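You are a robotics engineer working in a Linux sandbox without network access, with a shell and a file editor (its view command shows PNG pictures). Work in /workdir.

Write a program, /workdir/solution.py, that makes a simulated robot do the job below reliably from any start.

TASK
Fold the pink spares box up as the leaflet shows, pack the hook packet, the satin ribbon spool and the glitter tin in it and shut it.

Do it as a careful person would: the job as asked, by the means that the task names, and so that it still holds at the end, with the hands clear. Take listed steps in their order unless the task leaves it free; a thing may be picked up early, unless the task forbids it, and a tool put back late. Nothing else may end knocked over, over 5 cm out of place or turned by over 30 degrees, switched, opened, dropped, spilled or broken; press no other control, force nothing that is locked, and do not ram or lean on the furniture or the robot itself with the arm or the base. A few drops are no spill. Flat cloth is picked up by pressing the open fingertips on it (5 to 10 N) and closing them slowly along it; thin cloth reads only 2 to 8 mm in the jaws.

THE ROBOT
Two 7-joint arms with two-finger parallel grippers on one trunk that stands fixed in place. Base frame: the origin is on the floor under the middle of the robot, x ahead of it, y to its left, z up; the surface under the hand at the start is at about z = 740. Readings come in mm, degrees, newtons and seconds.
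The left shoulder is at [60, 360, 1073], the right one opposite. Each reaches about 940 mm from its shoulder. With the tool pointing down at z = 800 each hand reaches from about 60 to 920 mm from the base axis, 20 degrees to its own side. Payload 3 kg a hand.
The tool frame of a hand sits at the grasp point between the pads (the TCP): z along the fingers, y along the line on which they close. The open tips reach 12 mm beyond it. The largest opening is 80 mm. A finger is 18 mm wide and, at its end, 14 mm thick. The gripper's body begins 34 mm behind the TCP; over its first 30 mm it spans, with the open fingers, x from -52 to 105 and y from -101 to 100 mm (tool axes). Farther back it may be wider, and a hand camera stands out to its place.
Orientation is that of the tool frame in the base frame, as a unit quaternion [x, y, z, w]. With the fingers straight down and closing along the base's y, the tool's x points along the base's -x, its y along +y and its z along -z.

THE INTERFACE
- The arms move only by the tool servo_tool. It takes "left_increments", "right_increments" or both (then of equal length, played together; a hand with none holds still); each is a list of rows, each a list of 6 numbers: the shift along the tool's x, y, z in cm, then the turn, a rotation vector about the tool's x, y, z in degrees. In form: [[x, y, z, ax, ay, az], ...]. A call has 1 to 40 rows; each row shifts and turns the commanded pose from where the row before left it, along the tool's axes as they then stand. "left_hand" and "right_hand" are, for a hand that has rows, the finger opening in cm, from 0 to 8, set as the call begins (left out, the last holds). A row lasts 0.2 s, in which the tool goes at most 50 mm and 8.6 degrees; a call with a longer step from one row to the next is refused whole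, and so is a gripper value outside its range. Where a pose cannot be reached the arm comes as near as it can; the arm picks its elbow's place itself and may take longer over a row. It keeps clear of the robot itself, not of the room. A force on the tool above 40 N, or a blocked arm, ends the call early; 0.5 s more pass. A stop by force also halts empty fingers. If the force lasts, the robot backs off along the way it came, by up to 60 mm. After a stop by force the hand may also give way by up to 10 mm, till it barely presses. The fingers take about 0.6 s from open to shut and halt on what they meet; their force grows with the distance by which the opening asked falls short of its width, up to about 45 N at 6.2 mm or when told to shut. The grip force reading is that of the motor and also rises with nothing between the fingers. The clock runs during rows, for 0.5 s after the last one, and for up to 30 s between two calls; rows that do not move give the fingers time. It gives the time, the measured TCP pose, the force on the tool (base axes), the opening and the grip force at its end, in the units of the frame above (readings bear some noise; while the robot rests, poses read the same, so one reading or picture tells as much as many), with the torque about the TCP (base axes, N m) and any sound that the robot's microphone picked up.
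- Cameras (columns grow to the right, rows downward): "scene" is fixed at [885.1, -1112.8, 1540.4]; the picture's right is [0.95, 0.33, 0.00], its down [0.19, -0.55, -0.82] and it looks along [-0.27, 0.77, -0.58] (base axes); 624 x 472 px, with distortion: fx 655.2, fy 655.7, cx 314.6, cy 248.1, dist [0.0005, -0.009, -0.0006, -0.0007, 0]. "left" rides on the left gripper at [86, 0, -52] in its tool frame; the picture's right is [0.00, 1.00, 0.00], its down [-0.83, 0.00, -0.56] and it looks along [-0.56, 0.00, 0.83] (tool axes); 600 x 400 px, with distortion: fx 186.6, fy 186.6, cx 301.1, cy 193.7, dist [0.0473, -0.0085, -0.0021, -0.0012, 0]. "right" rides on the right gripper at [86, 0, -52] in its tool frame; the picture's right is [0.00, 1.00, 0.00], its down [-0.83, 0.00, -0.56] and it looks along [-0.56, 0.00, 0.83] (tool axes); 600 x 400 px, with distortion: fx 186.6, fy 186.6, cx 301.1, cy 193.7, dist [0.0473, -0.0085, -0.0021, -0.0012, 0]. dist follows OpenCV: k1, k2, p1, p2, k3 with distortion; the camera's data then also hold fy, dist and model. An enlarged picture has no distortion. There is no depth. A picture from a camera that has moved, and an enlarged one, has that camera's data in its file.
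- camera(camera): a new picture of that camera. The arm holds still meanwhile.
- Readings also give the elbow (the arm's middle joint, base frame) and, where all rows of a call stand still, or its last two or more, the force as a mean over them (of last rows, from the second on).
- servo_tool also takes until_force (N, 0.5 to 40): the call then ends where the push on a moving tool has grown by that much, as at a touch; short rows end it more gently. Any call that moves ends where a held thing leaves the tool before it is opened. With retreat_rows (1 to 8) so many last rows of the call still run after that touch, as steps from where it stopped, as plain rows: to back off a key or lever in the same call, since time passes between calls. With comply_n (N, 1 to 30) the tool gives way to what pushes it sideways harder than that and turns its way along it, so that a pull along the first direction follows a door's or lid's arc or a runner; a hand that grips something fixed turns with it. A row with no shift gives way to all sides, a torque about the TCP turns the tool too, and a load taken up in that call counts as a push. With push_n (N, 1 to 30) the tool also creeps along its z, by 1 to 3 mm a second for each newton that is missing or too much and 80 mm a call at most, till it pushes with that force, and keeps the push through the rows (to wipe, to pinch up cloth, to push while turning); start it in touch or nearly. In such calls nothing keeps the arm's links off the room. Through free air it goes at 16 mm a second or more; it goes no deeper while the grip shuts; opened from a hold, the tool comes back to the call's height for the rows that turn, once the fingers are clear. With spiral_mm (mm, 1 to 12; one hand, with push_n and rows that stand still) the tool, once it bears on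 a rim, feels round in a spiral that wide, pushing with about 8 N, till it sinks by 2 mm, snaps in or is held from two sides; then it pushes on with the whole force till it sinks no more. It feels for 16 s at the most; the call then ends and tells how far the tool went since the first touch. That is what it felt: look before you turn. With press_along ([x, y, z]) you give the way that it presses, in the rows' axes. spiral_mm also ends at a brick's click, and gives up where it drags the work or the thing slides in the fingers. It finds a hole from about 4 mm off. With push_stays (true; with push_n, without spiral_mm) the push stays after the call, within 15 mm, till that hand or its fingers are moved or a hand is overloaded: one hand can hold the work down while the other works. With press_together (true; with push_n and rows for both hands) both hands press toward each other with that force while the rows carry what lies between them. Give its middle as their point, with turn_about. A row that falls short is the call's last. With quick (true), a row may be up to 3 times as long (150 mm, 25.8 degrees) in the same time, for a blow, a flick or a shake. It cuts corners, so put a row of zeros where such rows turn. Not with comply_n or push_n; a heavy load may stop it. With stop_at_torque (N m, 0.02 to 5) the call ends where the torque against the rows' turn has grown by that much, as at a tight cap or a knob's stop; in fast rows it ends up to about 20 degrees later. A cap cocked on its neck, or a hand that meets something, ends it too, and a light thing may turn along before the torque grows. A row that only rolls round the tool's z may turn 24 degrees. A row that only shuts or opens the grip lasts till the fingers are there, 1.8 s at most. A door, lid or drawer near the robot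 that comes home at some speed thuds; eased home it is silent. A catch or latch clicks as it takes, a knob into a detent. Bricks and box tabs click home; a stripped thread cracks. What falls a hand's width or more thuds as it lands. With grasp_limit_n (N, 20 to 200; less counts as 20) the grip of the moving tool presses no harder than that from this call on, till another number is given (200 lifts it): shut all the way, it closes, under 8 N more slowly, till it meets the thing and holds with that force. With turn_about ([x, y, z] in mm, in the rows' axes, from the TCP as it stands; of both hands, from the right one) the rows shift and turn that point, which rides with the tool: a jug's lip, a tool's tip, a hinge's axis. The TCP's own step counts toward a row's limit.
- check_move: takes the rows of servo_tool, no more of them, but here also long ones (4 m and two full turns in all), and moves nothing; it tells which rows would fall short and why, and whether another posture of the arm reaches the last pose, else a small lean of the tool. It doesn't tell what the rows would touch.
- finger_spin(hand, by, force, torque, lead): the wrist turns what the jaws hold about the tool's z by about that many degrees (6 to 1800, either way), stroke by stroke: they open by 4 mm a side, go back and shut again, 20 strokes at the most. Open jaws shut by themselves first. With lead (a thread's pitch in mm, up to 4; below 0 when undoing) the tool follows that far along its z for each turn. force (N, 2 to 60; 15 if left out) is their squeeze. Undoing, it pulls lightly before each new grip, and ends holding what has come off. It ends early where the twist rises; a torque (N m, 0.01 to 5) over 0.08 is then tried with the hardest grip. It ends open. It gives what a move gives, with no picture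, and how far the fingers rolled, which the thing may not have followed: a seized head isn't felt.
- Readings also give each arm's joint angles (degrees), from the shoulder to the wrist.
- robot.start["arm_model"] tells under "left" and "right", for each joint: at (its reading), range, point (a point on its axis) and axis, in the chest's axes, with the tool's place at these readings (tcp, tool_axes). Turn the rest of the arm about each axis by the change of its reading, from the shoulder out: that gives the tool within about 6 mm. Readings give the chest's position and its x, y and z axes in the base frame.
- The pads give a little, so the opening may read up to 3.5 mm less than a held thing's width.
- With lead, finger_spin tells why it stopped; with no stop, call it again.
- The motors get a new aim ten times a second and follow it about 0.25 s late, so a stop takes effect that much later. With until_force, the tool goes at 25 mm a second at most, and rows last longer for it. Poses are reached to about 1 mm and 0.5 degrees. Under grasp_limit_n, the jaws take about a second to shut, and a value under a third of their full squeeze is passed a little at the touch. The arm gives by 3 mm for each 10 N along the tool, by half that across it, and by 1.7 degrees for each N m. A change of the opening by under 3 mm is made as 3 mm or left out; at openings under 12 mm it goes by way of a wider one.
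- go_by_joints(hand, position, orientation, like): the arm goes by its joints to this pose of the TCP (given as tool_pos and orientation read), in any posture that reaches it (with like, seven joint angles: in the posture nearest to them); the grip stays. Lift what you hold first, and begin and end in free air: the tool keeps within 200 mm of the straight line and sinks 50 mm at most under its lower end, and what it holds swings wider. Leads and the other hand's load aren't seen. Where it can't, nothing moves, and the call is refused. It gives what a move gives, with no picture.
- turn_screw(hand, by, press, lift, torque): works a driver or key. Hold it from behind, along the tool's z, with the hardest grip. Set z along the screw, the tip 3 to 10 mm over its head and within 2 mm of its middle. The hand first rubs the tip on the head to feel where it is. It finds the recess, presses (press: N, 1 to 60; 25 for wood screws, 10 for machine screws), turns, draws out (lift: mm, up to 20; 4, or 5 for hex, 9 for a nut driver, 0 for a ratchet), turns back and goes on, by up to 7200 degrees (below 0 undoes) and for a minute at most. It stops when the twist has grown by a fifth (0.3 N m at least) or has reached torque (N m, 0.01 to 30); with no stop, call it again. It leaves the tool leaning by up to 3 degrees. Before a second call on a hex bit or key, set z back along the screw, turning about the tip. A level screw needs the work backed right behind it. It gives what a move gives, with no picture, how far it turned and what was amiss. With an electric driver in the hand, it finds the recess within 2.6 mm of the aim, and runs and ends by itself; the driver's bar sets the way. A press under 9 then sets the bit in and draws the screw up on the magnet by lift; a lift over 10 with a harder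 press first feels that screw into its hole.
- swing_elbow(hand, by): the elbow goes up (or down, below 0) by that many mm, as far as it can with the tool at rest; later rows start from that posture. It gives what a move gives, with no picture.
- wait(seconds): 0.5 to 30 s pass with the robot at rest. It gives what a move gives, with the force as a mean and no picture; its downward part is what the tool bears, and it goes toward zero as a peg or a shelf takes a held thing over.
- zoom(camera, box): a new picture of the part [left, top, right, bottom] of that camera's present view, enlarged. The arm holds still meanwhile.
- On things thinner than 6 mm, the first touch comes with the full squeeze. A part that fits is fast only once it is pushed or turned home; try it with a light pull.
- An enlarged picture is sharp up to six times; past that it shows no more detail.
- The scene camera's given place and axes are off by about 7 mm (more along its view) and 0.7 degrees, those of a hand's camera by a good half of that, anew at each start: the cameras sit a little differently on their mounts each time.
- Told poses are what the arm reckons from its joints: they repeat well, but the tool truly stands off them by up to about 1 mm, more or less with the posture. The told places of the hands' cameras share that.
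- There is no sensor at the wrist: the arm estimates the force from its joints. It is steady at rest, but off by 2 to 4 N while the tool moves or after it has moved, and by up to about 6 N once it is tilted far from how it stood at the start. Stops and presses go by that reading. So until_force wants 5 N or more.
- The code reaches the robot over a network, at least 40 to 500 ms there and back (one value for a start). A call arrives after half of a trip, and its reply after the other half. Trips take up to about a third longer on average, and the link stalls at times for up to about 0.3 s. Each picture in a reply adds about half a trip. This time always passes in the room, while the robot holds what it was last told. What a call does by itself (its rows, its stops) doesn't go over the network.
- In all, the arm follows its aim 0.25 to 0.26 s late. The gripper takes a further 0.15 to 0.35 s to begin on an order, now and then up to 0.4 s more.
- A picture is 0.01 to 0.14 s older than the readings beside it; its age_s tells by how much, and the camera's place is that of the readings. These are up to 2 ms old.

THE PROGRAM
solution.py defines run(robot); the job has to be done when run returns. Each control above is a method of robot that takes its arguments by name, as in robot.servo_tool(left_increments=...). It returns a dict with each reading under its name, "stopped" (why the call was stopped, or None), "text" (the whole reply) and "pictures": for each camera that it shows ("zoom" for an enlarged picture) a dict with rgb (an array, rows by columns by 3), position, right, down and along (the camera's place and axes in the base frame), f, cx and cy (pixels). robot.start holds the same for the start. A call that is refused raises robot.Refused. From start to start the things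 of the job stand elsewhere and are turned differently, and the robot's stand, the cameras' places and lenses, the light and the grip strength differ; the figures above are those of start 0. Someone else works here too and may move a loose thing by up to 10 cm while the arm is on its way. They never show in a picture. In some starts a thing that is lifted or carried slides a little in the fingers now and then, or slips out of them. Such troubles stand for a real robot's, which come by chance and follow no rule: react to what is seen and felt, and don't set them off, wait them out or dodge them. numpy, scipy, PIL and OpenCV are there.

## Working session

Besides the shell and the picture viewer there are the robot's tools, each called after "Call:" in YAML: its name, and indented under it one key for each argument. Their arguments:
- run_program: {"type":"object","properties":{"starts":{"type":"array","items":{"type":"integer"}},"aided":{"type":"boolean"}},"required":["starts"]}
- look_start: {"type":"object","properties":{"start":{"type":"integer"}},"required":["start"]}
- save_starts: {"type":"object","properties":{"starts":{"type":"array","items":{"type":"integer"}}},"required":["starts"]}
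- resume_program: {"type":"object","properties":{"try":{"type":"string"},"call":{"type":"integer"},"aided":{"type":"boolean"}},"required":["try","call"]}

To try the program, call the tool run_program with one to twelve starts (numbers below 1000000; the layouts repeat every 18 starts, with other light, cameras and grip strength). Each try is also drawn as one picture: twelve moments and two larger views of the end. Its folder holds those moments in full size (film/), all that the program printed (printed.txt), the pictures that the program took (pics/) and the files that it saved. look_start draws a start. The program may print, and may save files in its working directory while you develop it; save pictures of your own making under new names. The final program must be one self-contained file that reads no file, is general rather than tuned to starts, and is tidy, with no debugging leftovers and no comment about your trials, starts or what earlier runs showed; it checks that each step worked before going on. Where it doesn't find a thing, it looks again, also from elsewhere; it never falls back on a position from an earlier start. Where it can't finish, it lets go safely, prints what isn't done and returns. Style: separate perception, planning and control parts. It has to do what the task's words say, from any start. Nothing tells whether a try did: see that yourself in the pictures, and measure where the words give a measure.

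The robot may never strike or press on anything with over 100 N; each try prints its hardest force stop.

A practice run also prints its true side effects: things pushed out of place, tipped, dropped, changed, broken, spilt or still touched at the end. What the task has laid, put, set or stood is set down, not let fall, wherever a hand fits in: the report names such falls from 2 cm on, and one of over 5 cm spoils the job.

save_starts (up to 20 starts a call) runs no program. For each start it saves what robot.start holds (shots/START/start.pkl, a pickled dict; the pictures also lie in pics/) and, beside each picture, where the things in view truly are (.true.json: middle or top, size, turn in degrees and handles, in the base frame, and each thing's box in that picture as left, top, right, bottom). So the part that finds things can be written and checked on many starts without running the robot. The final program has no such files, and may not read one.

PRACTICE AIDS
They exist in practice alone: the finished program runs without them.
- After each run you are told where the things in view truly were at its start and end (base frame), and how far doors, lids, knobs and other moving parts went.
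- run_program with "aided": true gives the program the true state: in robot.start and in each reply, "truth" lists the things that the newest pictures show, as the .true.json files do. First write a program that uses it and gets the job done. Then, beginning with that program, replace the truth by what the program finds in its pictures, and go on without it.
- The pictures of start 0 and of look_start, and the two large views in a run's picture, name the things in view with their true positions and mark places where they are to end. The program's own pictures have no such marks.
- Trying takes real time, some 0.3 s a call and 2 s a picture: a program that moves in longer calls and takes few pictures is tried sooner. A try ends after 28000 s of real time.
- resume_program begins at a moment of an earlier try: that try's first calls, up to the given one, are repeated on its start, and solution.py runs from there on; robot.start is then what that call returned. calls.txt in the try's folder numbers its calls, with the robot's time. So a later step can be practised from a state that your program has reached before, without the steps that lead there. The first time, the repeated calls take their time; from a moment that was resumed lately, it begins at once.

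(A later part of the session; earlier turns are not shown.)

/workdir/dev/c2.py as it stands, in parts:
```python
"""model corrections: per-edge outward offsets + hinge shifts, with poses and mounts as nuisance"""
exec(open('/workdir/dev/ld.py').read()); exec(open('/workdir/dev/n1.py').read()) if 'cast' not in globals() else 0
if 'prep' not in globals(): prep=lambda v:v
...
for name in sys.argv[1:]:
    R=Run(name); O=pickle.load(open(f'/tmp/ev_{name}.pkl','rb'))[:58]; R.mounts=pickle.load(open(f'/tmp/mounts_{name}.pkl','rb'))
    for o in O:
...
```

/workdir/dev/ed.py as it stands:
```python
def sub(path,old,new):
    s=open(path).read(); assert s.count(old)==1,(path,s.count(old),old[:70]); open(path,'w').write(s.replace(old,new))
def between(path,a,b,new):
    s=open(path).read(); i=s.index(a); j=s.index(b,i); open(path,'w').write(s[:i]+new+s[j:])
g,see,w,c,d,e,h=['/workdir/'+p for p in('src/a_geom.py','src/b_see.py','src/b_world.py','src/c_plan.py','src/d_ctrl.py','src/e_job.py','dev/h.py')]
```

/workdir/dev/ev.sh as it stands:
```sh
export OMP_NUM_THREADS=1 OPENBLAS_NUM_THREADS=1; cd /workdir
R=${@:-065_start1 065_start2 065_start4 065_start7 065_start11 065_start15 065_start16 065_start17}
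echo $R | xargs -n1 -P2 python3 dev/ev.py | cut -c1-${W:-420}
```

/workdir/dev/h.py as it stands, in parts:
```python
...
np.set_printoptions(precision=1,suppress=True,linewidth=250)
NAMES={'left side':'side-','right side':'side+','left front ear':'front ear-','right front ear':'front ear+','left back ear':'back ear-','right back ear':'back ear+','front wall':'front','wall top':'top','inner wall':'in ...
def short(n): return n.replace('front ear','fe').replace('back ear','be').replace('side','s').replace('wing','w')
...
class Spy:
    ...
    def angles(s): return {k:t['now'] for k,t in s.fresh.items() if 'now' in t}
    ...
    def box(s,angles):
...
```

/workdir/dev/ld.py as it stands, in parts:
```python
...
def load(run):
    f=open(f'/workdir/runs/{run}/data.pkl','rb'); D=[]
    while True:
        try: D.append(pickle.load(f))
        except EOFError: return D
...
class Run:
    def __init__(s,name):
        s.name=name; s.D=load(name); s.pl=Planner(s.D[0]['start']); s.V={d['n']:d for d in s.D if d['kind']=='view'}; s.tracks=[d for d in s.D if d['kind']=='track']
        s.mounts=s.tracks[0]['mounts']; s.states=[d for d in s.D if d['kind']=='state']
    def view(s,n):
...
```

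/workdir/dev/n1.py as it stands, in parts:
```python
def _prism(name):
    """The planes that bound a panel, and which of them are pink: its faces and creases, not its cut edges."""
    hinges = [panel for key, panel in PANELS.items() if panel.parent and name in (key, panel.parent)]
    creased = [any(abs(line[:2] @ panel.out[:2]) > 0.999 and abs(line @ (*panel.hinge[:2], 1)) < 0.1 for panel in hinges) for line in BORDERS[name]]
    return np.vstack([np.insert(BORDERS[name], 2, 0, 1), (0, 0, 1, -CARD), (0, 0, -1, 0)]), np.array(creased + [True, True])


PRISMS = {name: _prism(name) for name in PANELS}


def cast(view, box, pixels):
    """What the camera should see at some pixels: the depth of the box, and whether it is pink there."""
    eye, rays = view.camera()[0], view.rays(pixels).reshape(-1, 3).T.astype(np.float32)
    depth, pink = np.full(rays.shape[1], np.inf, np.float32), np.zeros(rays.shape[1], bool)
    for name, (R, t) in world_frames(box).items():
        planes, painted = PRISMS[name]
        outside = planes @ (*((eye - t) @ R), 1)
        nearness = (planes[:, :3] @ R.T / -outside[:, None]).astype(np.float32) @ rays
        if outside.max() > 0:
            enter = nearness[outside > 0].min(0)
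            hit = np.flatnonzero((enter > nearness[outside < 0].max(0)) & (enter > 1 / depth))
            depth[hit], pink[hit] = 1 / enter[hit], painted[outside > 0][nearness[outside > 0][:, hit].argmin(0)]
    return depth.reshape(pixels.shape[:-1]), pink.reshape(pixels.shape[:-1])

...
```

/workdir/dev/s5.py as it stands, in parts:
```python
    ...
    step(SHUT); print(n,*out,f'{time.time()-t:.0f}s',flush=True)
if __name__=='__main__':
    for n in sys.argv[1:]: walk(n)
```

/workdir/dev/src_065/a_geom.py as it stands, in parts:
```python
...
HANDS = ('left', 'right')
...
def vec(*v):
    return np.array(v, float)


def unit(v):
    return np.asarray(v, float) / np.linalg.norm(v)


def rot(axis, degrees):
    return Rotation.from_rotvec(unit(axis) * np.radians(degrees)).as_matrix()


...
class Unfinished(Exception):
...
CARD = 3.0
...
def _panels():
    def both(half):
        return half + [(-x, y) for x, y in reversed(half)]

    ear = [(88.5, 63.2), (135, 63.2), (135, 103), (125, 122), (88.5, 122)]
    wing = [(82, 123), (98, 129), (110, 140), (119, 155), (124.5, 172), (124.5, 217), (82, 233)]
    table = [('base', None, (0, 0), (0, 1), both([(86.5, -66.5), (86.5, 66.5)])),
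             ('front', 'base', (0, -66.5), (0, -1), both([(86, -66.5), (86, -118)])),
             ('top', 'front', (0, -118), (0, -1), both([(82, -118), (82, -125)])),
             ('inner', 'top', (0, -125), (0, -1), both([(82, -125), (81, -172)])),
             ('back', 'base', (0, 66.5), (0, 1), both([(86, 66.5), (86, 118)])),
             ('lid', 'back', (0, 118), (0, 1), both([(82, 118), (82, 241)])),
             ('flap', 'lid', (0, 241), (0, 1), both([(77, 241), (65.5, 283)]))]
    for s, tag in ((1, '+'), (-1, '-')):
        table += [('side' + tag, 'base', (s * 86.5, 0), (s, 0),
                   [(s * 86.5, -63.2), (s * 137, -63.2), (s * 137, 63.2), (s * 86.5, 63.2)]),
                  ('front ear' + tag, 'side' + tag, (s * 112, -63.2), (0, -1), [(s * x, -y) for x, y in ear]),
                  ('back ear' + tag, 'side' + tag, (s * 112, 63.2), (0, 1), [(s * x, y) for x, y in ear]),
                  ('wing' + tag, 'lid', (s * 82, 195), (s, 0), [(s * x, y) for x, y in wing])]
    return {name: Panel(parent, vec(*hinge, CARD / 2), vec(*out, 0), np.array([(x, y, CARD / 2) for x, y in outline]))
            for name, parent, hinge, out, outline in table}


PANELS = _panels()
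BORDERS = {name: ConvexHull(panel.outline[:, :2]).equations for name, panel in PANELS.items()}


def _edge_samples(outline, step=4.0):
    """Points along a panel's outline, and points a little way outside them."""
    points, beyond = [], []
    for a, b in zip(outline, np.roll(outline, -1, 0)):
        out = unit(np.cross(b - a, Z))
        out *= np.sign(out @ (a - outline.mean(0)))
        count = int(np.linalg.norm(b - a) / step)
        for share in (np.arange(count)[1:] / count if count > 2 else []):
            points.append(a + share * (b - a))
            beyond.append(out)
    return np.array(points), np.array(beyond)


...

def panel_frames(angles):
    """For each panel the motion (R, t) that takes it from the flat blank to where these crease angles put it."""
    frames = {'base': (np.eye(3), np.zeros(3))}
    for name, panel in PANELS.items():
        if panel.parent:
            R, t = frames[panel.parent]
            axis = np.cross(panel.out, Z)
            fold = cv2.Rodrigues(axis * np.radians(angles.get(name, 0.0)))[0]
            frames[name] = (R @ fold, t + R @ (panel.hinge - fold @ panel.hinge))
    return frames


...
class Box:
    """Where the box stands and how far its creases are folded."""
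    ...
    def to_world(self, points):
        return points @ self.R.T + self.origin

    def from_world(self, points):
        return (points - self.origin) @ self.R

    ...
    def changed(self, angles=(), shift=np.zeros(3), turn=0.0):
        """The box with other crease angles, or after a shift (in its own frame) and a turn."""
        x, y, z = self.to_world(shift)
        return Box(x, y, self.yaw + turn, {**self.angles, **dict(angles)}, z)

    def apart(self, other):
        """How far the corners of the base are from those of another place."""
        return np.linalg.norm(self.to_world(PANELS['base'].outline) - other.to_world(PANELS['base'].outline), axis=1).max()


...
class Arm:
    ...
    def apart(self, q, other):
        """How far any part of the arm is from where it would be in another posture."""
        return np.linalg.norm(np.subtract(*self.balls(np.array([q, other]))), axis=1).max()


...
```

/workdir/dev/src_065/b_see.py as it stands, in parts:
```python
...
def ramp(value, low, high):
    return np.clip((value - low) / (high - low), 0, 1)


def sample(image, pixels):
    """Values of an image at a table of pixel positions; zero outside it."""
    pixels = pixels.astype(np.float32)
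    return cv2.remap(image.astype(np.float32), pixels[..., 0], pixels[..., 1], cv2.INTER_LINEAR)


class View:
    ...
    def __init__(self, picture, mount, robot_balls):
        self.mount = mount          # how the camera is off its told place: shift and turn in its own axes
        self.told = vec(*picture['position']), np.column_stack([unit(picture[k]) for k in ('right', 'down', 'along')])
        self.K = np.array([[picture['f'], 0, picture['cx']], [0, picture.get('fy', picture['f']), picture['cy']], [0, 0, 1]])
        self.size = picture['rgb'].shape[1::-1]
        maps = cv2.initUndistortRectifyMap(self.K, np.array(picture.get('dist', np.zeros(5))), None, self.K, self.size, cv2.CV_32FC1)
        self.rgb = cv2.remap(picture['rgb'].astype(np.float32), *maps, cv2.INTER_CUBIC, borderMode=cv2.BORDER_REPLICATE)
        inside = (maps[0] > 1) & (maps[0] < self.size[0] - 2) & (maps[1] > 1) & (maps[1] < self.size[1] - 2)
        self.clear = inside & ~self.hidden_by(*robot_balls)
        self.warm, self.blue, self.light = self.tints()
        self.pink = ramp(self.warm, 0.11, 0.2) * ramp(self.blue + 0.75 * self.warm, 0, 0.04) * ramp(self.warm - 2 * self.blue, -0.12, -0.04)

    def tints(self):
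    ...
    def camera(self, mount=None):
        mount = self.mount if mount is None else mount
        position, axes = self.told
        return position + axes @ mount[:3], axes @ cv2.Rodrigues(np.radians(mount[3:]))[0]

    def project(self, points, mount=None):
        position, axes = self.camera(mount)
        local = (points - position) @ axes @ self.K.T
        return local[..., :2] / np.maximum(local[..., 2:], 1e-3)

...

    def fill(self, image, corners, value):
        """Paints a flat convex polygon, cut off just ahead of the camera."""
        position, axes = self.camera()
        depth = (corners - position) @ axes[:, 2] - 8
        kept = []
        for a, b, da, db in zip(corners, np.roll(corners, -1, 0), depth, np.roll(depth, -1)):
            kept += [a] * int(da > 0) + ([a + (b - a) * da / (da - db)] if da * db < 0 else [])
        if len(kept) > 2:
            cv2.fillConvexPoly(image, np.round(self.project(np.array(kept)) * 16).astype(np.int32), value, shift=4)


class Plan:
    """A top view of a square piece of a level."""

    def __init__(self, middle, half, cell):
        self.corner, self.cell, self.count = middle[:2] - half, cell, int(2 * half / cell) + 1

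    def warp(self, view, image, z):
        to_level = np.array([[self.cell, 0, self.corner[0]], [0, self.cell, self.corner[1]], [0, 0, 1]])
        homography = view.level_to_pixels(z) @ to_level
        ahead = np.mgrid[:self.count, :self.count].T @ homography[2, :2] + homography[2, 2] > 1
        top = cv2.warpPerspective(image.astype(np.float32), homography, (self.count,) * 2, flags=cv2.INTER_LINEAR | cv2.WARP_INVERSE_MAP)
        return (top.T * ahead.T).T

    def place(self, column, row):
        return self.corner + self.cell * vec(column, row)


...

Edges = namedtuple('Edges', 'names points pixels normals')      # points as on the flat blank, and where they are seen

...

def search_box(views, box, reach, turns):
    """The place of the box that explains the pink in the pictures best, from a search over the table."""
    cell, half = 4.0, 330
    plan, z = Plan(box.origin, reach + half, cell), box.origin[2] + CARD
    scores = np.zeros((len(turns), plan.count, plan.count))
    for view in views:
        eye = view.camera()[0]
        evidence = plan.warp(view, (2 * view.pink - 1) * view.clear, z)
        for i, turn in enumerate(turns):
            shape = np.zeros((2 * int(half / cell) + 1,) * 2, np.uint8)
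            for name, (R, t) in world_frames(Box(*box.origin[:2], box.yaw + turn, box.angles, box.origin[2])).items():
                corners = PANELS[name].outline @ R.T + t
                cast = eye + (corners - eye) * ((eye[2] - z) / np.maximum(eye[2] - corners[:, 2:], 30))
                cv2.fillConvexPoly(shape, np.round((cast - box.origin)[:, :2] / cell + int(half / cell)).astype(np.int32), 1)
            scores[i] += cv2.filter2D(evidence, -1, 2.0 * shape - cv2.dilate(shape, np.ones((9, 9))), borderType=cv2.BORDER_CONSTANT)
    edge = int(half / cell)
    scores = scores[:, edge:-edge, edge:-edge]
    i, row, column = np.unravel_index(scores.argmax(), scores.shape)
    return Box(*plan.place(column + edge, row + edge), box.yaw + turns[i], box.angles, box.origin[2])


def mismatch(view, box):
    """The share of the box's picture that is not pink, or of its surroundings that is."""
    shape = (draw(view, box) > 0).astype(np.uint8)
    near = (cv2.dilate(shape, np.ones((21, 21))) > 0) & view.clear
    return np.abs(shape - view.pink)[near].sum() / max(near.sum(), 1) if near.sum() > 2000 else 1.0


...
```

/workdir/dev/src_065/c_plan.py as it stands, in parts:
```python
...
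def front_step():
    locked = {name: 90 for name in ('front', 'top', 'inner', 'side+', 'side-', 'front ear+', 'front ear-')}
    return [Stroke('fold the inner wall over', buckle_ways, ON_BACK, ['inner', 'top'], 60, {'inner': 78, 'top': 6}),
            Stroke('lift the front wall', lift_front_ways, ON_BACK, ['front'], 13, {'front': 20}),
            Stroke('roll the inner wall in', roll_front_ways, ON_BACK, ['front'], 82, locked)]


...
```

```bash
cd /workdir/dev; export OMP_NUM_THREADS=1 OPENBLAS_NUM_THREADS=1; cat > /tmp/e.py <<'E'
from ed import *
between(g,"    ear = [(88.5","    for s, tag in ((1, '+')","""    ear = [(89.5, 63.2), (135.3, 63.2), (135.3, 103), (125, 122.5), (89.5, 122.5)]
    wing = [(82, 123), (97, 129.5), (108.5, 141), (117.5, 155.5), (125, 174), (125, 218), (82, 234)]
    table = [('base', None, (0, 0), (0, 1), both([(86.3, -66.5), (86.3, 66.5)])),
             ('front', 'base', (0, -66.5), (0, -1), both([(87.6, -66.5), (87.6, -118)])),
             ('top', 'front', (0, -118), (0, -1), both([(82.5, -118), (82.5, -125)])),
             ('inner', 'top', (0, -125), (0, -1), both([(82.5, -125), (82, -174)])),
             ('back', 'base', (0, 66.5), (0, 1), both([(86.5, 66.5), (86.5, 118)])),
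             ('lid', 'back', (0, 118), (0, 1), both([(82, 118), (82, 241)])),
             ('flap', 'lid', (0, 241), (0, 1), both([(77.4, 241), (65.7, 283.8)]))]
""")
between(g,"        table += [('side' + tag","                  ('front ear' + tag","""        table += [('side' + tag, 'base', (s * 86.3, 0), (s, 0),
                   [(s * 86.3, -63.2), (s * 137.2, -63.2), (s * 137.2, 63.2), (s * 86.3, 63.2)]),
""")
between(g,"def _edge_samples(","def panel_frames(",'''def _prism(name):
    """The planes that bound a panel, and which of them are pink: its faces and creases, but not its cut edges."""
    hinges = [panel for key, panel in PANELS.items() if panel.parent and name in (key, panel.parent)]
    creased = [any(abs(line[:2] @ panel.out[:2]) > 0.999 and abs(line @ (*panel.hinge[:2], 1)) < 0.1 for panel in hinges) for line in BORDERS[name]]
    return np.vstack([np.insert(BORDERS[name], 2, 0, 1), (0, 0, 1, -CARD), (0, 0, -1, 0)]), np.array(creased + [True, True])


def _edge_samples(outline, step=4.0):
    """Points along a panel's outline, and the direction of the outline at each."""
    points, onward = [], []
    for a, b in zip(outline, np.roll(outline, -1, 0)):
        count = int(np.linalg.norm(b - a) / step)
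        for share in (np.arange(count)[1:] / count if count > 2 else []):
            points.append(a + share * (b - a))
            onward.append(unit(b - a))
    return np.array(points), np.array(onward)


PRISMS = {name: _prism(name) for name in PANELS}
EDGE_SAMPLES = {name: _edge_samples(panel.outline) for name, panel in PANELS.items()}


''')
sub(see,"""        self.pink = ramp(self.warm, 0.11, 0.2) * ramp(self.blue + 0.75 * self.warm, 0, 0.04) * ramp(self.warm - 2 * self.blue, -0.12, -0.04)
""","""        self.rosy = self.warm.clip(0) / 0.35 * ramp(self.blue + 0.75 * self.warm, -0.06, -0.01) * ramp(self.warm - 2 * self.blue, -0.2, -0.08)
        self.pink = ramp(self.rosy, 0.15, 0.7)
""")
between(see,"    def fill(self, image","\n\nclass Plan:","")
between(see,"Edges = namedtuple(","def search_box(",'''Edges = namedtuple('Edges', 'panels points pixels normals found')       # points as on the flat blank, and where they are seen
Fit = namedtuple('Fit', 'box support doubt')        # the share of its edges that are seen, and how far off it may stand
WINDOW = np.arange(-4.5, 4.6, 0.5)
SAMPLED = np.concatenate([np.full(len(points), i) for i, (points, _) in enumerate(EDGE_SAMPLES.values())])


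def world_frames(box):
    return {name: (box.R @ R, box.to_world(t)) for name, (R, t) in panel_frames(box.angles).items()}


def folded(box, panels, points):
    """Where points of the flat blank are, given the number of the panel of each."""
    R, t = (np.array(part)[panels] for part in zip(*world_frames(box).values()))
    return (R @ points[..., None])[..., 0] + t


def cast(view, box, pixels):
    """What the camera should see at some pixels: how far ahead the box is, and whether it is pink there."""
    eye, rays = view.camera()[0], view.rays(pixels).reshape(-1, 3).T.astype(np.float32)
    nearest, pink = np.full(rays.shape[1], 1e-6, np.float32), np.zeros(rays.shape[1], bool)
    for name, (R, t) in world_frames(box).items():
        planes, painted = PRISMS[name]
        outside = planes @ (*((eye - t) @ R), 1)
        entering, leaving = ((planes[side, :3] @ R.T / -outside[side, None]).astype(np.float32) @ rays for side in (outside > 0, outside < 0))
        nearness = entering.min(0)
        hit = np.flatnonzero(nearness > np.maximum(leaving.max(0), nearest))
        nearest[hit], pink[hit] = nearness[hit], painted[outside > 0][entering[:, hit].argmin(0)]
    return 1 / nearest.reshape(pixels.shape[:-1]), pink.reshape(pixels.shape[:-1])


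def find_edges(view, box, reach):
    """Finds the edges of the panels in a picture, by the run of colour across each."""
    points, onward = (np.concatenate(part) for part in zip(*EDGE_SAMPLES.values()))
    placed, (eye, axes) = folded(box, SAMPLED, points), view.camera()
    pixels, ahead = view.project(placed), (placed - eye) @ axes[:, 2]
    along = view.project(folded(box, SAMPLED, points + onward)) - pixels
    length = np.linalg.norm(along, axis=1)
    shown = (ahead > 20) & (length > 0.15) & (sample(view.clear, pixels[None])[0] > 0.99) & (cast(view, box, pixels)[0] > ahead - 7)
    if not shown.any():
        return Edges(SAMPLED[shown], points[shown], pixels[shown], along[shown], shown[shown])
    pixels, along = pixels[shown], along[shown] / length[shown, None]
    normals, shifts = along[:, ::-1] * (1, -1), np.arange(-reach, reach + 0.1, 0.5)

    def across(offsets):
        return pixels[:, None] + offsets[:, None] * normals[:, None]

    def windows(image):
        line = across(np.arange(shifts[0] + WINDOW[0], shifts[-1] + WINDOW[-1] + 0.1, 0.5))
        profile = np.mean([sample(image, line + k * along[:, None]) for k in (-1.5, 0, 1.5)], 0)
        return np.lib.stride_tricks.sliding_window_view(profile, len(WINDOW), 1)

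    expected = ndimage.gaussian_filter1d(cast(view, box, across(WINDOW))[1].astype(float), 2, mode='nearest')
    rosy, red, clear = windows(view.rosy), windows(view.rosy * np.exp(view.light)), windows(view.clear).min(2) > 0.99
    red = red * rosy.max(2, keepdims=True) / (red.max(2, keepdims=True) + 1e-3)     # blur does not shift a step in this
    seen = np.where(np.abs(expected[:, :1] - expected[:, -1:])[..., None] > 0.5, red, rosy)
    seen, expected = seen - seen.mean(2, keepdims=True), expected - expected.mean(1, keepdims=True)
    contrast = np.linalg.norm(expected, axis=1)
    match = clear * (seen * expected[:, None]).sum(2) / (contrast[:, None] + 1e-3) / np.hypot(np.linalg.norm(seen, axis=2), 0.25)
    best = np.argmax(match - 0.15 * (shifts / reach) ** 2, 1).clip(1, len(shifts) - 2)
    before, peak, after = (match[np.arange(len(best)), best + k] for k in (-1, 0, 1))
    shift = shifts[best] + 0.25 * np.clip((after - before) / np.maximum(2 * peak - before - after, 1e-3), -2, 2)
    edges = Edges(SAMPLED[shown], points[shown], pixels + shift[:, None] * normals, normals, peak > 0.65)
    return Edges(*(part[(contrast > 0.5) & clear[:, len(shifts) // 2]] for part in edges))


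def fit_box(views, box, reaches, play, loose={}, calibrate=False):
    """Fits the box's place, its loose creases and, if asked, the cameras' mounts to pictures, each with a play about its present value."""
    mounts = list({id(view.mount): view.mount for view in views}.values()) if calibrate else []
    guess = np.concatenate([box.origin[:2], [box.yaw], [box.angles.get(name, 0) for name in loose], *[0 * m for m in mounts]])
    spread = np.concatenate([[play, play, play / 2.5], list(loose.values()), *[[5, 5, 6, 0.5, 0.5, 0.5]] * len(mounts)])
    values = np.concatenate([guess[:3 + len(loose)], *mounts])

    def unpack(values):
        fitted = Box(*values[:3], {**box.angles, **dict(zip(loose, values[3:]))})
        return fitted, {id(mount): m for mount, m in zip(mounts, values[3 + len(loose):].reshape(-1, 6))}

    def misses(values):
        fitted, offsets = unpack(values)
        placed = folded(fitted, edges.panels, edges.points)
        pixels = [view.project(placed[owner == i], offsets.get(id(view.mount))) for i, view in enumerate(views)]
        return ((np.concatenate(pixels) - edges.pixels) * edges.normals).sum(1)

    for reach in reaches:
        matches = [find_edges(view, unpack(values)[0], reach) for view in views]
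        edges, owner = Edges(*map(np.concatenate, zip(*matches))), np.repeat(np.arange(len(views)), [len(m.found) for m in matches])
        group = owner * len(PANELS) + edges.panels
        share = edges.found * SHARE / (np.bincount(group, minlength=1)[group] + 8)       # the errors along one panel are much alike
        slopes = np.array([misses(values + 0.05 * step) for step in np.eye(len(values))]) - misses(values)
        slopes /= 0.05
        for _ in range(4):
            error = misses(values)
            weight, pull = share / (1 + (error / (0.25 * reach)) ** 2), 1 / (spread ** 2 + (values - guess) ** 2 / 3)
            stiffness = (slopes * weight) @ slopes.T + np.diag(pull)
            values = values - np.linalg.solve(stiffness, (slopes * weight) @ error + pull * (values - guess))
        for mount in mounts:
            mount[:] = unpack(values)[1][id(mount)]
    doubt = np.sqrt(np.diag(np.linalg.inv(stiffness))[:3] @ (1, 1, 3))
    return Fit(unpack(values)[0], (edges.found & (np.abs(misses(values)) < 1.5)).sum() / (len(owner) + 10), doubt)
SHARE=12


''')
between(see,"def mismatch(view, box):",None,'''def mismatch(views, box):
    """How many pixels of the pictures differ from what they should show of the box."""
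    total = 0.0
    for view in views:
        pixels = np.mgrid[0.5:view.size[0]:2, 0.5:view.size[1]:2].T
        seen, clear = (sample(image, pixels) for image in (view.pink, view.clear))
        total += 4 * (cv2.GaussianBlur((cast(view, box, pixels)[1] - seen) * clear, (0, 0), 1.2) ** 2).sum()
    return total


def follow_box(views, before, expected):
    """The box as the pictures show it, given how it was and how a stroke should have left it."""
    changes = {name: angle - before.angles.get(name, 0) for name, angle in expected.angles.items() if angle != before.angles.get(name, 0)}
    loose = {name: 5 if name in changes else 1.5 for name, angle in expected.angles.items()}
    fit = fit_box(views, expected, (12, 6, 3), PLAY, loose)
    if fit.support < 0.6:
        found = search_box(views, expected, 130, np.arange(-40, 41, 5.0))
        fit = max(fit, fit_box(views, found, (12, 6, 3), 8, loose), key=lambda fit: fit.support)
    if changes:
        count = int(max(map(abs, changes.values())) / 6) + 1
        rivals = [fit.box.changed({name: expected.angles[name] - short * change for name, change in changes.items()}) for short in np.arange(-2, count + 1) / count]
        rival = fit_box(views, min(rivals, key=partial(mismatch, views)), (6, 3), PLAY, loose)
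        GAIN.append((mismatch(views, fit.box) - mismatch(views, rival.box),fit,rival))
        if mismatch(views, rival.box) < mismatch(views, fit.box) - 40:
            return rival
    return fit
PLAY=2.5;GAIN=[]
''')
E
grep -n "def between" -A8 ed.py; PYTHONPATH=. python3 /tmp/e.py; tail -30 ../src/b_see.py | head -5
```

```text
3:def between(path,a,b,new):
4-    s=open(path).read(); i=s.index(a); j=s.index(b,i); open(path,'w').write(s[:i]+new+s[j:])
5-g,see,w,c,d,e,h=['/workdir/'+p for p in('src/a_geom.py','src/b_see.py','src/b_world.py','src/c_plan.py','src/d_ctrl.py','src/e_job.py','dev/h.py')]
                corners = PANELS[name].outline @ R.T + t
                cast = eye + (corners - eye) * ((eye[2] - z) / np.maximum(eye[2] - corners[:, 2:], 30))
                cv2.fillConvexPoly(shape, np.round((cast - box.origin)[:, :2] / cell + int(half / cell)).astype(np.int32), 1)
            scores[i] += cv2.filter2D(evidence, -1, 2.0 * shape - cv2.dilate(shape, np.ones((9, 9))), borderType=cv2.BORDER_CONSTANT)
    edge = int(half / cell)Traceback (most recent call last):
  File "/tmp/e.py", line 145, in <module>
    between(see,"def mismatch(view, box):",None,'''def mismatch(views, box):
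    ~~~~~~~^^^^^^^^^^^^^^^^^^^^^^^^^^^^^^^^^^^^^^^^^^^^^^^^^^^^^^^^^^^^^^^^^
        """How many pixels of the pictures differ from what they should show of the box."""
        ^^^^^^^^^^^^^^^^^^^^^^^^^^^^^^^^^^^^^^^^^^^^^^^^^^^^^^^^^^^^^^^^^^^^^^^^^^^^^^^^^^^
    ...<24 lines>...
    PLAY=2.5;GAIN=[]
    ^^^^^^^^^^^^^^^^
    ''')
    ^^^^
  File "/workdir/dev/ed.py", line 4, in between
    s=open(path).read(); i=s.index(a); j=s.index(b,i); open(path,'w').write(s[:i]+new+s[j:])
                                         ~~~~~~~^^^^^
TypeError: index() argument 1 must be str, not None
```

```bash
cd /workdir/dev; export OMP_NUM_THREADS=1 OPENBLAS_NUM_THREADS=1; python3 - <<'E'
s=open('/tmp/e.py').read(); i=s.index("'''def mismatch(views"); new=s[i+3:s.rindex("''')")]
p='/workdir/src/b_see.py'; t=open(p).read(); t=t[:t.index("def mismatch(view, box):")]+new
t=t.replace("cast = eye + (corners","shadow = eye + (corners").replace("np.round((cast - box.origin)","np.round((shadow - box.origin)")
open(p,'w').write(t)
E
cat > ev.py <<'E'
"""offline benchmark of follow_box: python3 dev/ev.py RUN.. (chains own estimates)"""
exec(open('/workdir/dev/ld.py').read())
def short(n): return n.replace('front ear','fe').replace('back ear','be').replace('side','s').replace('wing','w')
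def calibrate(R):
    R.mounts={h:np.zeros(6) for h in HANDS}; ns=[n for n in R.V if n<R.states[0]['n']+1]; V=[R.view(n) for n in ns]
    for v in V: v.mount=R.mounts[v.hand]
    box=fit_box(V[:8],Box(*R.states[0]['flat'][0]),(12,8,4,3),25,calibrate=True).box
    f=fit_box(V,box,(6,3,2.5),25,calibrate=True); return f.box
def bench(name):
    R=Run(name); own=calibrate(R); out=[]; t0=time.time(); prev=None
    for T in R.tracks:
        if T['true'] is None: continue
        exp=Box(*T['expected']); cr=T['creases']; tb=Box(*T['true'])
        def valid(n): t=R.V[n]['true']; return t is not None and ('back' in t[3] or 'flap' not in t[3] or abs(tb.angles.get('back',0))<3)
        good=[n for n in T['views'] if valid(n)]
        if good: last=R.V[good[0]]['true']
        tb=Box(*last[:3],tb.angles)
        moved=prev is not None and exp.apart(Box(*prev['true']))>15 and exp.apart(Box(*prev['est']))>15; prev=T
        at=exp if moved else own
        exp=Box(*at.origin[:2],at.yaw,{**own.angles,**{k:exp.angles[k] for k in cr}})
        views=[R.view(n) for n in T['views']]; GAIN.clear()
        f=call(R,views,own,exp); own=est=f.box
        err={k:est.angles.get(k,0)-a for k,a in T['seen'].items()}
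        out.append(dict(run=name,n=T['views'],cr=cr,off=est.apart(tb),d=tb.from_world(est.origin)[:2],dyaw=(est.yaw-tb.yaw+180)%360-180,err=err,true=T['seen'],exp=exp.apart(tb),est=(*est.origin[:2],est.yaw,dict(est.angles)),tb=(*tb.origin[:2],tb.yaw,tb.angles),fit=f.support,doubt=f.doubt,moved=moved,gain=[(g,a.box.angles[cr[0]],b.box.angles[cr[0]],a.support,b.support) for g,a,b in GAIN]))
    pickle.dump(out,open(f'/tmp/ev_{name}.pkl','wb')); pickle.dump(R.mounts,open(f'/tmp/own_{name}.pkl','wb')); return out,time.time()-t0
def call(R,views,before,exp): return follow_box(views,before,exp)
exec(os.environ.get('PATCH',''))
def report(name,out,t,lim=3.0,alim=5):
    off=np.array([o['off'] for o in out]); print(name,len(out),f'off med {np.median(off):.1f} 90% {np.percentile(off,90):.1f} max {off.max():.1f} sup {np.median([o["fit"] for o in out]):.2f}/{min(o["fit"] for o in out):.2f} {t:.0f}s',end=' | '); last=set()
    for o in out:
        bad={k for k,e in o['err'].items() if abs(e)>alim and k not in('top','inner')}
        if 'top' in o['err'] and 'inner' in o['err'] and abs(o['err']['top']+o['err']['inner'])>alim+3: bad.add('inner')
        new=bad-last; last=(last-set(o['err']))|bad
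        if o['off']>lim or new: print(f"#{o['n'][-1]}"+(f" {o['off']:.0f}mm({o['doubt']:.1f})" if o['off']>lim else ''),*[f"{short(k)}{o['true'][k]+o['err'][k]:.0f}/{o['true'][k]:.0f}" for k in new],end='; ')
    print(flush=True)
if __name__=='__main__':
    for name in sys.argv[1:]: report(name,*bench(name))
E
cd ..; time W=600 sh dev/ev.sh
```

```text
065_start1 53 off med 1.8 90% 2.6 max 3.5 sup 0.89/0.58 15s | #68 s+3/18; #188 fe+92/85; #212 inner95/100; #219 fe+85/90; #235 3mm(0.3) front97/89; #249 3mm(0.7); #266 3mm(0.5); #295 fe+83/90; #359 w-50/91; 
065_start2 75 off med 1.7 90% 3.2 max 5.1 sup 0.87/0.61 18s | #152 be+-34/-28; #312 w-17/23; #395 front99/90; #473 fe+83/90; #478 3mm(1.6); #504 4mm(0.7); #515 4mm(0.6); #517 3mm(0.7); #526 4mm(0.6); #528 5mm(0.7); #537 4mm(0.7); #539 5mm(0.7) inner93/93; 
065_start4 79 off med 1.2 90% 2.0 max 4.6 sup 0.90/0.68 19s | #222 fe+83/90; #425 front96/90; #431 5mm(0.5); #569 3mm(0.8); 
065_start7 82 off med 2.8 90% 4.2 max 7.0 sup 0.87/0.49 21s | #53 4mm(0.5); #97 4mm(0.4); #124 3mm(0.3); #162 3mm(0.4); #170 3mm(0.4); #175 4mm(0.5); #207 3mm(0.4); #277 3mm(0.5); #288 3mm(0.5); #302 4mm(0.5); #311 5mm(0.5) s+79/87; #334 4mm(0.4); #340 3mm(0.6); #346 fe+84/90; #355 4mm(0.4); #374 4mm(0.3); #384 3mm(0.4); #425 w-30/22; #432 3mm(0.5); #476 5mm(0.5); #482 4mm(0.3); #492 3mm(0.5); #498 3mm(0.6); #515 4mm(0.5); #521 4mm(0.6); #530 5mm(0.4) w+83/91 front96/90; #551 fe-83/90 be+80/85; #569 4mm(0.6); #571 4mm(0.5); #576 4mm(0.6); #605 3mm(0.8); #610 4mm(0.5); #612 5mm(0.6); #618 5mm(0
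065_start11 83 off med 2.8 90% 5.1 max 6.3 sup 0.87/0.45 20s | #46 4mm(0.4); #57 4mm(0.3); #113 4mm(0.7); #119 3mm(0.4) be--18/-29; #124 3mm(0.5); #139 be--21/-29; #159 4mm(0.4); #164 3mm(0.5); #175 4mm(0.4) fe-92/84 fe+90/84 be--23/-29; #177 3mm(0.5); #186 4mm(0.4); #190 4mm(0.5); #212 4mm(0.4) inner91/99 front97/90 s-94/89; #241 5mm(0.4); #255 3mm(0.3); #271 3mm(0.5); #304 be-79/84; #316 4mm(0.5); #327 4mm(0.6); #351 5mm(0.5); #379 5mm(0.6); #385 6mm(0.4); #391 3mm(0.5) inner93/100; #406 s+94/89; #414 4mm(0.6); #419 4mm(2.3); #425 5mm(0.5) flap58/47; #455 3mm(0.4); #460 4mm(0.5); #483 6mm(0.
065_start15 65 off med 1.5 90% 2.6 max 3.9 sup 0.90/0.68 18s | #138 fe+91/86; #212 fe+82/90; #312 3mm(0.4); #359 inner102/102; #371 3mm(0.3) inner102/102; #384 4mm(0.6); #390 4mm(0.4); #400 3mm(0.4) inner102/102; #407 s-83/89; #420 inner101/102; #534 front98/90; #539 fe-76/90; #604 front101/90; 
065_start16 56 off med 1.2 90% 2.8 max 4.4 sup 0.90/0.65 17s | #127 3mm(0.6); #138 4mm(0.8); #211 fe+81/90; #223 3mm(0.5); #433 3mm(0.4); #440 3mm(0.4); 
065_start17 75 off med 1.4 90% 2.3 max 3.1 sup 0.87/0.64 20s | #149 fe+93/85; #303 fe+84/90; #492 fe+84/90; #560 3mm(0.8); #599 fe-83/90; 
real	1m30.206s
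user	2m41.520s
sys	0m1.524s
```

```bash
cd /workdir; export OMP_NUM_THREADS=1 OPENBLAS_NUM_THREADS=1; cat > dev/c1.py <<'E'
"""residuals at the true pose after calibrating the mounts by truth"""
exec(open('/workdir/dev/ld.py').read())
from scipy.optimize import least_squares
for name in sys.argv[1:]:
    R=Run(name); O=pickle.load(open(f'/tmp/ev_{name}.pkl','rb'))[:60]; S=[]; R.mounts=pickle.load(open(f'/tmp/own_{name}.pkl','rb'))
    for o in O:
        for n in o['n']:
            v=R.view(n); tb=Box(*o['tb']); E=find_edges(v,tb,5); E=Edges(*(p[E.found] for p in E)); S.append((v,tb,E,folded(tb,E.panels,E.points)))
    for hand in HANDS:
        Q=[s for s in S if s[0].hand==hand]; f=lambda m:np.concatenate([((v.project(P,m)-E.pixels)*E.normals).sum(1) for v,tb,E,P in Q])
        m0=R.mounts[hand]; m=least_squares(f,m0,loss='soft_l1',f_scale=.7).x
        hs=[(int(np.degrees(np.arctan2(*Rotation.from_quat(d['reading'][hand+'_orientation']).as_matrix()[1::-1,0]))%360)) for n,d in R.V.items() if n<=R.states[0]['n'] and d['hand']==hand][3:]
        print(name[4:],hand[0],(m0-m)[:3],(m0-m)[3:].round(2).tolist(),np.median(np.abs(f(m0))).round(2),np.median(np.abs(f(m))).round(2),hs,np.array(O[0]['tb'][:3]).round(),np.mean([o['d'] for o in O[:10]],0))
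        R.mounts[hand]=m
    pickle.dump(R.mounts,open(f'/tmp/mounts_{name}.pkl','wb'))
E
echo 065_start1 065_start2 065_start4 065_start7 065_start11 065_start15 065_start16 065_start17 | xargs -n4 -P2 python3 dev/c1.py
```

```text
start1 l [-0.6 -0.2 -1.2] [0.04, 0.02, -0.09] 0.85 0.54 [180, 248, 338, 68, 158] [542.  85.  68.] [-0.5  0.4]
start1 r [0.7 0.2 0.1] [-0.02, 0.12, 0.07] 0.96 0.67 [180, 248, 338, 68, 157] [542.  85.  68.] [-0.5  0.4]
start2 l [ 0.8  1.  -0.2] [0.1, -0.03, -0.08] 0.83 0.71 [180, 27, 117, 207, 297] [ 530. -121. -153.] [ 0.6 -0.2]
start2 r [ 0.1  0.5 -0. ] [0.05, -0.06, 0.03] 0.62 0.56 [179, 27, 142, 207, 297] [ 530. -121. -153.] [ 0.6 -0.2]
start4 l [-0.1  1.4 -0.1] [0.21, 0.02, 0.05] 0.53 0.46 [179, 210, 0, 30, 120] [ 534. -219.   30.] [-0.3 -1. ]
start4 r [-0.   0.8 -0.4] [0.12, 0.0, -0.05] 0.64 0.54 [180, 210, 300, 30, 144] [ 534. -219.   30.] [-0.3 -1. ]
start7 l [ 0.  -0.3 -1.8] [0.13, 0.26, -0.15] 0.96 0.57 [180, 249, 38, 68, 158] [673. -58.  69.] [ 0.6 -0.2]
start7 r [0.9 0.9 1.1] [-0.1, 0.03, -0.17] 1.34 0.69 [180, 248, 338, 44, 158] [673. -58.  69.] [ 0.6 -0.2]
start11 l [2.9 1.8 1.3] [0.09, -0.13, 0.09] 1.63 0.64 [179, 218, 38, 128] [ 656. -163.   38.] [ 1.2 -0.3]
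start11 r [2.2 1.7 1.7] [0.12, -0.17, 0.13] 1.66 0.75 [179, 218, 308, 38, 128] [ 656. -163.   38.] [ 1.2 -0.3]
start15 l [ 0.3  1.  -0.3] [0.16, 0.06, -0.0] 0.84 0.7 [180, 225, 39, 70, 160] [ 591. -201.   70.] [-0.4 -1. ]
start15 r [-1.   1.3  0.3] [0.13, 0.2, -0.19] 0.76 0.56 [180, 250, 340, 95, 160] [ 591. -201.   70.] [-0.4 -1. ]
start16 l [-0.   0.2  0.1] [0.06, -0.06, -0.04] 0.54 0.46 [180, 218, 248, 38, 128] [ 641. -159.   38.] [-0.4 -0.9]
start16 r [-0.8  0.2 -0.5] [-0.01, 0.14, -0.04] 0.72 0.65 [180, 218, 308, 38, 128] [ 641. -159.   38.] [-0.4 -0.9]
start17 l [0.5 1.2 0.3] [0.11, -0.14, 0.08] 0.8 0.67 [180, 205, 355, 25, 115] [ 614. -117.   25.] [ 0.4 -0.3]
start17 r [1.  0.6 0.7] [-0.04, -0.08, 0.08] 0.85 0.53 [180, 205, 295, 25, 140] [ 614. -117.   25.] [ 0.4 -0.3]
```

```bash
cd /workdir; export OMP_NUM_THREADS=1 OPENBLAS_NUM_THREADS=1; python3 - <<'E'
import json,glob
for s in range(18):
    f=sorted(glob.glob(f'/workdir/shots/{s}/pics/*scene*.true.json')+glob.glob(f'/workdir/shots/{s}/*scene*.true.json'))[0]
    T=json.load(open(f)); T=T['things'] if isinstance(T,dict) else T
    print(s,[t['foot_top_z'] for t in T if t['name']=='pink spares box'],end=' ')
E
cat > dev/c3.py <<'E'
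exec(open('/workdir/dev/ld.py').read())
from scipy.optimize import least_squares
for name in sys.argv[1:]:
    R=Run(name); R.mounts=pickle.load(open(f'/tmp/own_{name}.pkl','rb')); print(name,R.mounts,R.D[0]['start']['chest position'])
    O=pickle.load(open(f'/tmp/ev_{name}.pkl','rb')); T={n:o['tb'] for o in O for n in o['n']}
    for n in list(R.V)[:32]:
        d=R.V[n]; t=T.get(n,d['true'])
        if t is None: continue
        v=R.view(n); tb=Box(*t); E=find_edges(v,tb,5); E=Edges(*(p[E.found] for p in E)); P=folded(tb,E.panels,E.points)
        f=lambda x:((v.project(P+x[:3]+np.cross(np.radians(x[3])*Z,P-tb.origin))-E.pixels)*E.normals).sum(1)
        x=least_squares(f,np.zeros(4),loss='soft_l1',f_scale=.5).x
        print(n,d['hand'][0],x,np.median(np.abs(f(x))).round(2),len(P),(v.camera()[0]-tb.origin).round(),d['pic'].get('age_s'),np.round(t[:3],1))
E
python3 dev/c3.py 065_start11
```

```text
0 [[740.0, 743.0]] 1 [[740.0, 743.0]] 2 [[740.0, 743.0]] 3 [[740.0, 743.0]] 4 [[740.0, 743.0]] 5 [[740.0, 743.0]] 6 [[740.0, 743.0]] 7 [[740.0, 743.0]] 8 [[740.0, 743.0]] 9 [[740.0, 743.0]] 10 [[740.0, 743.0]] 11 [[740.0, 743.0]] 12 [[740.0, 743.0]] 13 [[740.0, 743.0]] 14 [[740.0, 743.0]] 15 [[740.0, 743.0]] 16 [[740.0, 743.0]] 17 [[740.0, 743.0]] 065_start11 {'left': array([2.2, 0.5, 0.1, 0. , 0.2, 0.3]), 'right': array([ 4.7, -0.8, -0.4,  0. , -0.4, -0.2])} [0.0, 0.1, 1072.9]
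1 l [ 1.3  1.6 -0.2 -0.1] 0.16 378 [-219.  303.  309.] 0.028 [ 656.  -163.1   38.4]
3 l [ 1.   1.3 -0.1 -0.1] 0.21 356 [-264.  303.  308.] 0.026 [ 656.  -163.1   38.4]
5 l [ 1.3  1.2 -0.2 -0.1] 0.17 347 [-264.  257.  309.] 0.041 [ 656.  -163.1   38.4]
7 l [ 0.9  1.2 -0.4 -0.1] 0.22 386 [-219.  257.  333.] 0.045 [ 656.  -163.1   38.4]
8 r [ 1.4  1.5 -0.  -0.1] 0.2 311 [-311. -121.  314.] 0.056 [ 656.  -163.1   38.4]
10 r [ 1.2  1.7  0.4 -0.1] 0.21 294 [-356. -121.  314.] 0.035 [ 656.1 -163.    38.4]
12 r [ 0.7  2.   0.1 -0.1] 0.18 297 [-356.  -75.  314.] 0.046 [ 656.1 -163.    38.4]
14 r [ 0.8  1.7  0.1 -0.1] 0.2 334 [-311.  -76.  339.] 0.028 [ 656.  -163.1   38.4]
17 l [-0.3  1.7 -0.2 -0. ] 0.17 317 [-137.  -80.  223.] 0.057 [ 656.  -163.1   38.4]
20 l [ 0.2 -3.9 -0.1  0. ] 0.25 328 [111. 110. 243.] 0.041 [ 656.  -163.1   38.4]
23 l [ 3.  -1.4 -0.2 -0.1] 0.29 290 [-114.  146.  219.] 0.042 [ 656.  -163.    38.4]
27 r [ 1.1  1.9 -0.1 -0.1] 0.15 319 [-139.  -77.  222.] 0.046 [ 656.  -163.1   38.4]
31 r [ 1.3  1.5  0.1 -0.1] 0.18 302 [  89. -120.  178.] 0.03 [ 656.  -163.    38.4]
34 r [ 0.8  2.4 -0.2  0. ] 0.24 334 [114. 110. 242.] 0.055 [ 656.  -163.1   38.4]
37 r [ 1.4  1.4 -0.7 -0.1] 0.21 283 [-113.  152.  217.] 0.035 [ 656.  -163.    38.4]
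40 r [ 0.9  0.9 -0.2 -0. ] 0.26 267 [-23. -31. 216.] 0.038 [ 656.  -163.1   38.4]
46 l [ 3.3 -1.   0.1 -0.1] 0.3 166 [ 25. 182. 192.] 0.044 [ 656.4 -162.7   38.5]
56 l [ 3.4 -0.5  0.1 -0.2] 0.3 157 [ 21. 179. 191.] 0.035 [ 655.9 -162.5   39. ]
57 r [ 1.8 -0.3 -0.9 -0.6] 0.13 41 [ 22. -28. 101.] 0.033 [ 655.9 -162.5   39. ]
64 l [-1.5  0.5 -1.2 -0.2] 0.3 288 [ 49.  58. 215.] 0.053 [ 654.8 -163.    38.8]
69 r [ 1.8  1.4 -1.  -0.1] 0.2 166 [-180.   25.  192.] 0.042 [ 656.6 -164.    38.6]
79 l [-1.7  1.2 -0.7 -0.2] 0.33 88 [ 25.  -3. 111.] 0.055 [ 656.6 -162.9   38.6]
80 r [ 1.8  1.  -0.6 -0.2] 0.19 166 [-174.   26.  191.] 0.033 [ 656.6 -162.9   38.6]
84 r [ 1.2  0.7 -0.2 -0.2] 0.17 201 [-193. -144.  187.] 0.054 [ 656.6 -162.7   38.5]
89 l [-1.4 -0.  -1.1 -0. ] 0.69 85 [ 25.  -4. 111.] 0.044 [ 656.6 -162.    38.6]
90 r [ 2.1  1.6  0.1 -0.1] 0.47 357 [-166. -126.  179.] 0.055 [ 656.6 -162.    38.6]
99 r [ 1.4  1.4  0.1 -0. ] 0.26 191 [-81.  14. 192.] 0.046 [ 653.4 -160.    38.6]
104 r [ 1.2  2.   0.2 -0. ] 0.29 225 [-89.  26. 186.] 0.05 [ 633.4 -137.    38.6]
107 r [ 1.5  2.2 -0.2 -0.1] 0.37 421 [-130.  -96.  171.] 0.029 [ 633.4 -137.    38.6]
113 l [ 0.5 -3.4 -0.2  0.2] 0.28 208 [179. 168. 188.] 0.051 [ 633.4 -136.6   38.5]
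118 l [-0.3 -4.2  0.3 -0.3] 0.41 366 [149. 141. 173.] 0.053 [ 633.4 -137.    38.6]
119 r [-0.1  2.2  0.6 -0. ] 0.25 78 [-111.  -82.   48.] 0.041 [ 633.4 -137.    38.6]
```

```bash
cd /workdir/dev; export OMP_NUM_THREADS=1 OPENBLAS_NUM_THREADS=1; cat > /tmp/e.py <<'E'
from ed import *
sub(see,"self.mount = mount          # how the camera is off its told place: shift and turn in its own axes","self.mount = mount          # how the camera is off its told place: shift and turn in its own axes, level shift of its arm")
sub(see,"return position + axes @ mount[:3], axes @ cv2.Rodrigues(np.radians(mount[3:]))[0]","return position + axes @ mount[:3] + vec(*mount[6:], 0), axes @ cv2.Rodrigues(np.radians(mount[3:6]))[0]")
sub(see,"*[[5, 5, 6, 0.5, 0.5, 0.5]] * len(mounts)","*[MOUNT_PLAY] * len(mounts)")
sub(see,".reshape(-1, 6))}",".reshape(-1, len(MOUNT_PLAY)))}")
sub(see,"WINDOW = np.arange(-4.5","MOUNT_PLAY = vec(5, 5, 6, 0.5, 0.5, 0.5, 1.2, 1.2)\nWINDOW = np.arange(-4.5")
sub(see,"    loose = {name: 5 if name in changes else 1.5 for name, angle in expected.angles.items()}\n","    loose = {name: 4 if name in changes else SLACK for name in expected.angles if name in changes or name not in expected.locked()}\n")
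sub(see,"PLAY=2.5;","PLAY=2.5;SLACK=1.0;")
sub(g,"    def apart(self, other):\n        \"\"\"How far the corners","    def locked(self):\n        \"\"\"The creases that the rolled front wall holds fast.\"\"\"\n        return FRONT_CREASES if self.angles.get('front', 0) > 80 else ()\n\n    def apart(self, other):\n        \"\"\"How far the corners")
sub(g,"PANELS = _panels()\n","PANELS = _panels()\nFRONT_CREASES = ('front', 'top', 'inner', 'side+', 'side-', 'front ear+', 'front ear-')\n")
sub(c,"    locked = {name: 90 for name in ('front', 'top', 'inner', 'side+', 'side-', 'front ear+', 'front ear-')}\n","    locked = dict(zip(FRONT_CREASES, (89.5, 82, 97, 89, 89, 90, 90)))\n")
sub('/workdir/dev/ev.py',"h:np.zeros(6)","h:np.zeros(8)")
sub('/workdir/dev/ev.py',"        views=[R.view(n)","        if len(cr)==7: exp=exp.changed(front_step()[-1].leaves)\n        views=[R.view(n)")
sub('/workdir/dev/ev.py',"def call(R,views,before,exp): return follow_box(views,before,exp)","""def call(R,views,before,exp):
    f=follow_box(views,before,exp)
    return f._replace(box=f.box.changed(front_step()[-1].leaves)) if f.box.locked() else f""")
sub('/workdir/dev/ld.py',"s.mounts=s.tracks[0]['mounts'];","s.mounts=pickle.load(open(f'/tmp/own_{name}.pkl','rb')) if name<'066' and os.path.exists(f'/tmp/own_{name}.pkl') else s.tracks[0]['mounts']; s.mounts={h:np.append(m,[0,0])[:8] for h,m in s.mounts.items()};")
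sub('/workdir/dev/ev.py',"    for name in sys.argv[1:]: report(name,*bench(name))","    for name in sys.argv[1:]: report(name,*bench(name)); print('   ',*[m[6:] for m in pickle.load(open(f'/tmp/own_{name}.pkl','rb')).values()],np.mean([o['d']@rot(Z,o['tb'][2])[:2,:2].T for o in pickle.load(open(f'/tmp/ev_{name}.pkl','rb'))],0))")
E
PYTHONPATH=. python3 /tmp/e.py; cd ..; time W=500 sh dev/ev.sh
```

```text
065_start1 53 off med 1.3 90% 2.1 max 3.0 sup 0.89/0.69 14s | #188 fe+92/85; #359 3mm(0.3) w-55/91; 
    [-0.5 -1. ] [0.5 1. ] [-0.9  0. ]
065_start2 75 off med 1.2 90% 2.6 max 4.2 sup 0.90/0.69 17s | #515 3mm(0.5); #526 4mm(0.5); #528 4mm(0.5); #537 4mm(0.7); #539 4mm(0.6); 
    [ 0.9 -0.1] [-0.9  0.1] [-0.2 -0.3]
065_start4 79 off med 1.0 90% 1.6 max 3.0 sup 0.91/0.65 17s | #145 fe+93/85; #195 fe+90/84; 
    [ 0.9 -0.4] [-0.9  0.4] [-0.  -0.6]
065_start7 82 off med 1.3 90% 2.3 max 3.9 sup 0.88/0.63 19s | #87 s-7/15; #311 s+80/87; #507 w+50/91; #530 4mm(0.3); #652 3mm(0.7); 
    [0.3 1.4] [-0.3 -1.4] [-0.3  0.8]
065_start11 83 off med 1.3 90% 2.9 max 4.2 sup 0.90/0.68 18s | #425 4mm(0.4) flap57/47; #483 4mm(0.6); #500 4mm(0.6); #515 4mm(0.6); #524 4mm(0.6); #526 4mm(0.6); #551 4mm(0.6); #559 3mm(0.6); 
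    [0.6 1.5] [-0.6 -1.5] [0.3 0.7]
065_start15 65 off med 1.1 90% 1.6 max 3.2 sup 0.90/0.58 15s | #138 fe+93/86; #234 3mm(0.2); 
    [0.7 0.8] [-0.7 -0.8] [ 0.3 -0.2]
065_start16 56 off med 1.1 90% 1.7 max 2.6 sup 0.91/0.69 14s | 
    [ 0.5 -1.2] [-0.5  1.2] [ 0.1 -0.5]
065_start17 75 off med 1.1 90% 1.9 max 3.0 sup 0.89/0.66 16s | #149 fe+93/85; #421 3mm(0.4); 
    [-0.5  0. ] [ 0.5 -0. ] [0.2 0.4]
real	1m20.294s
user	2m32.736s
sys	0m1.471s
```

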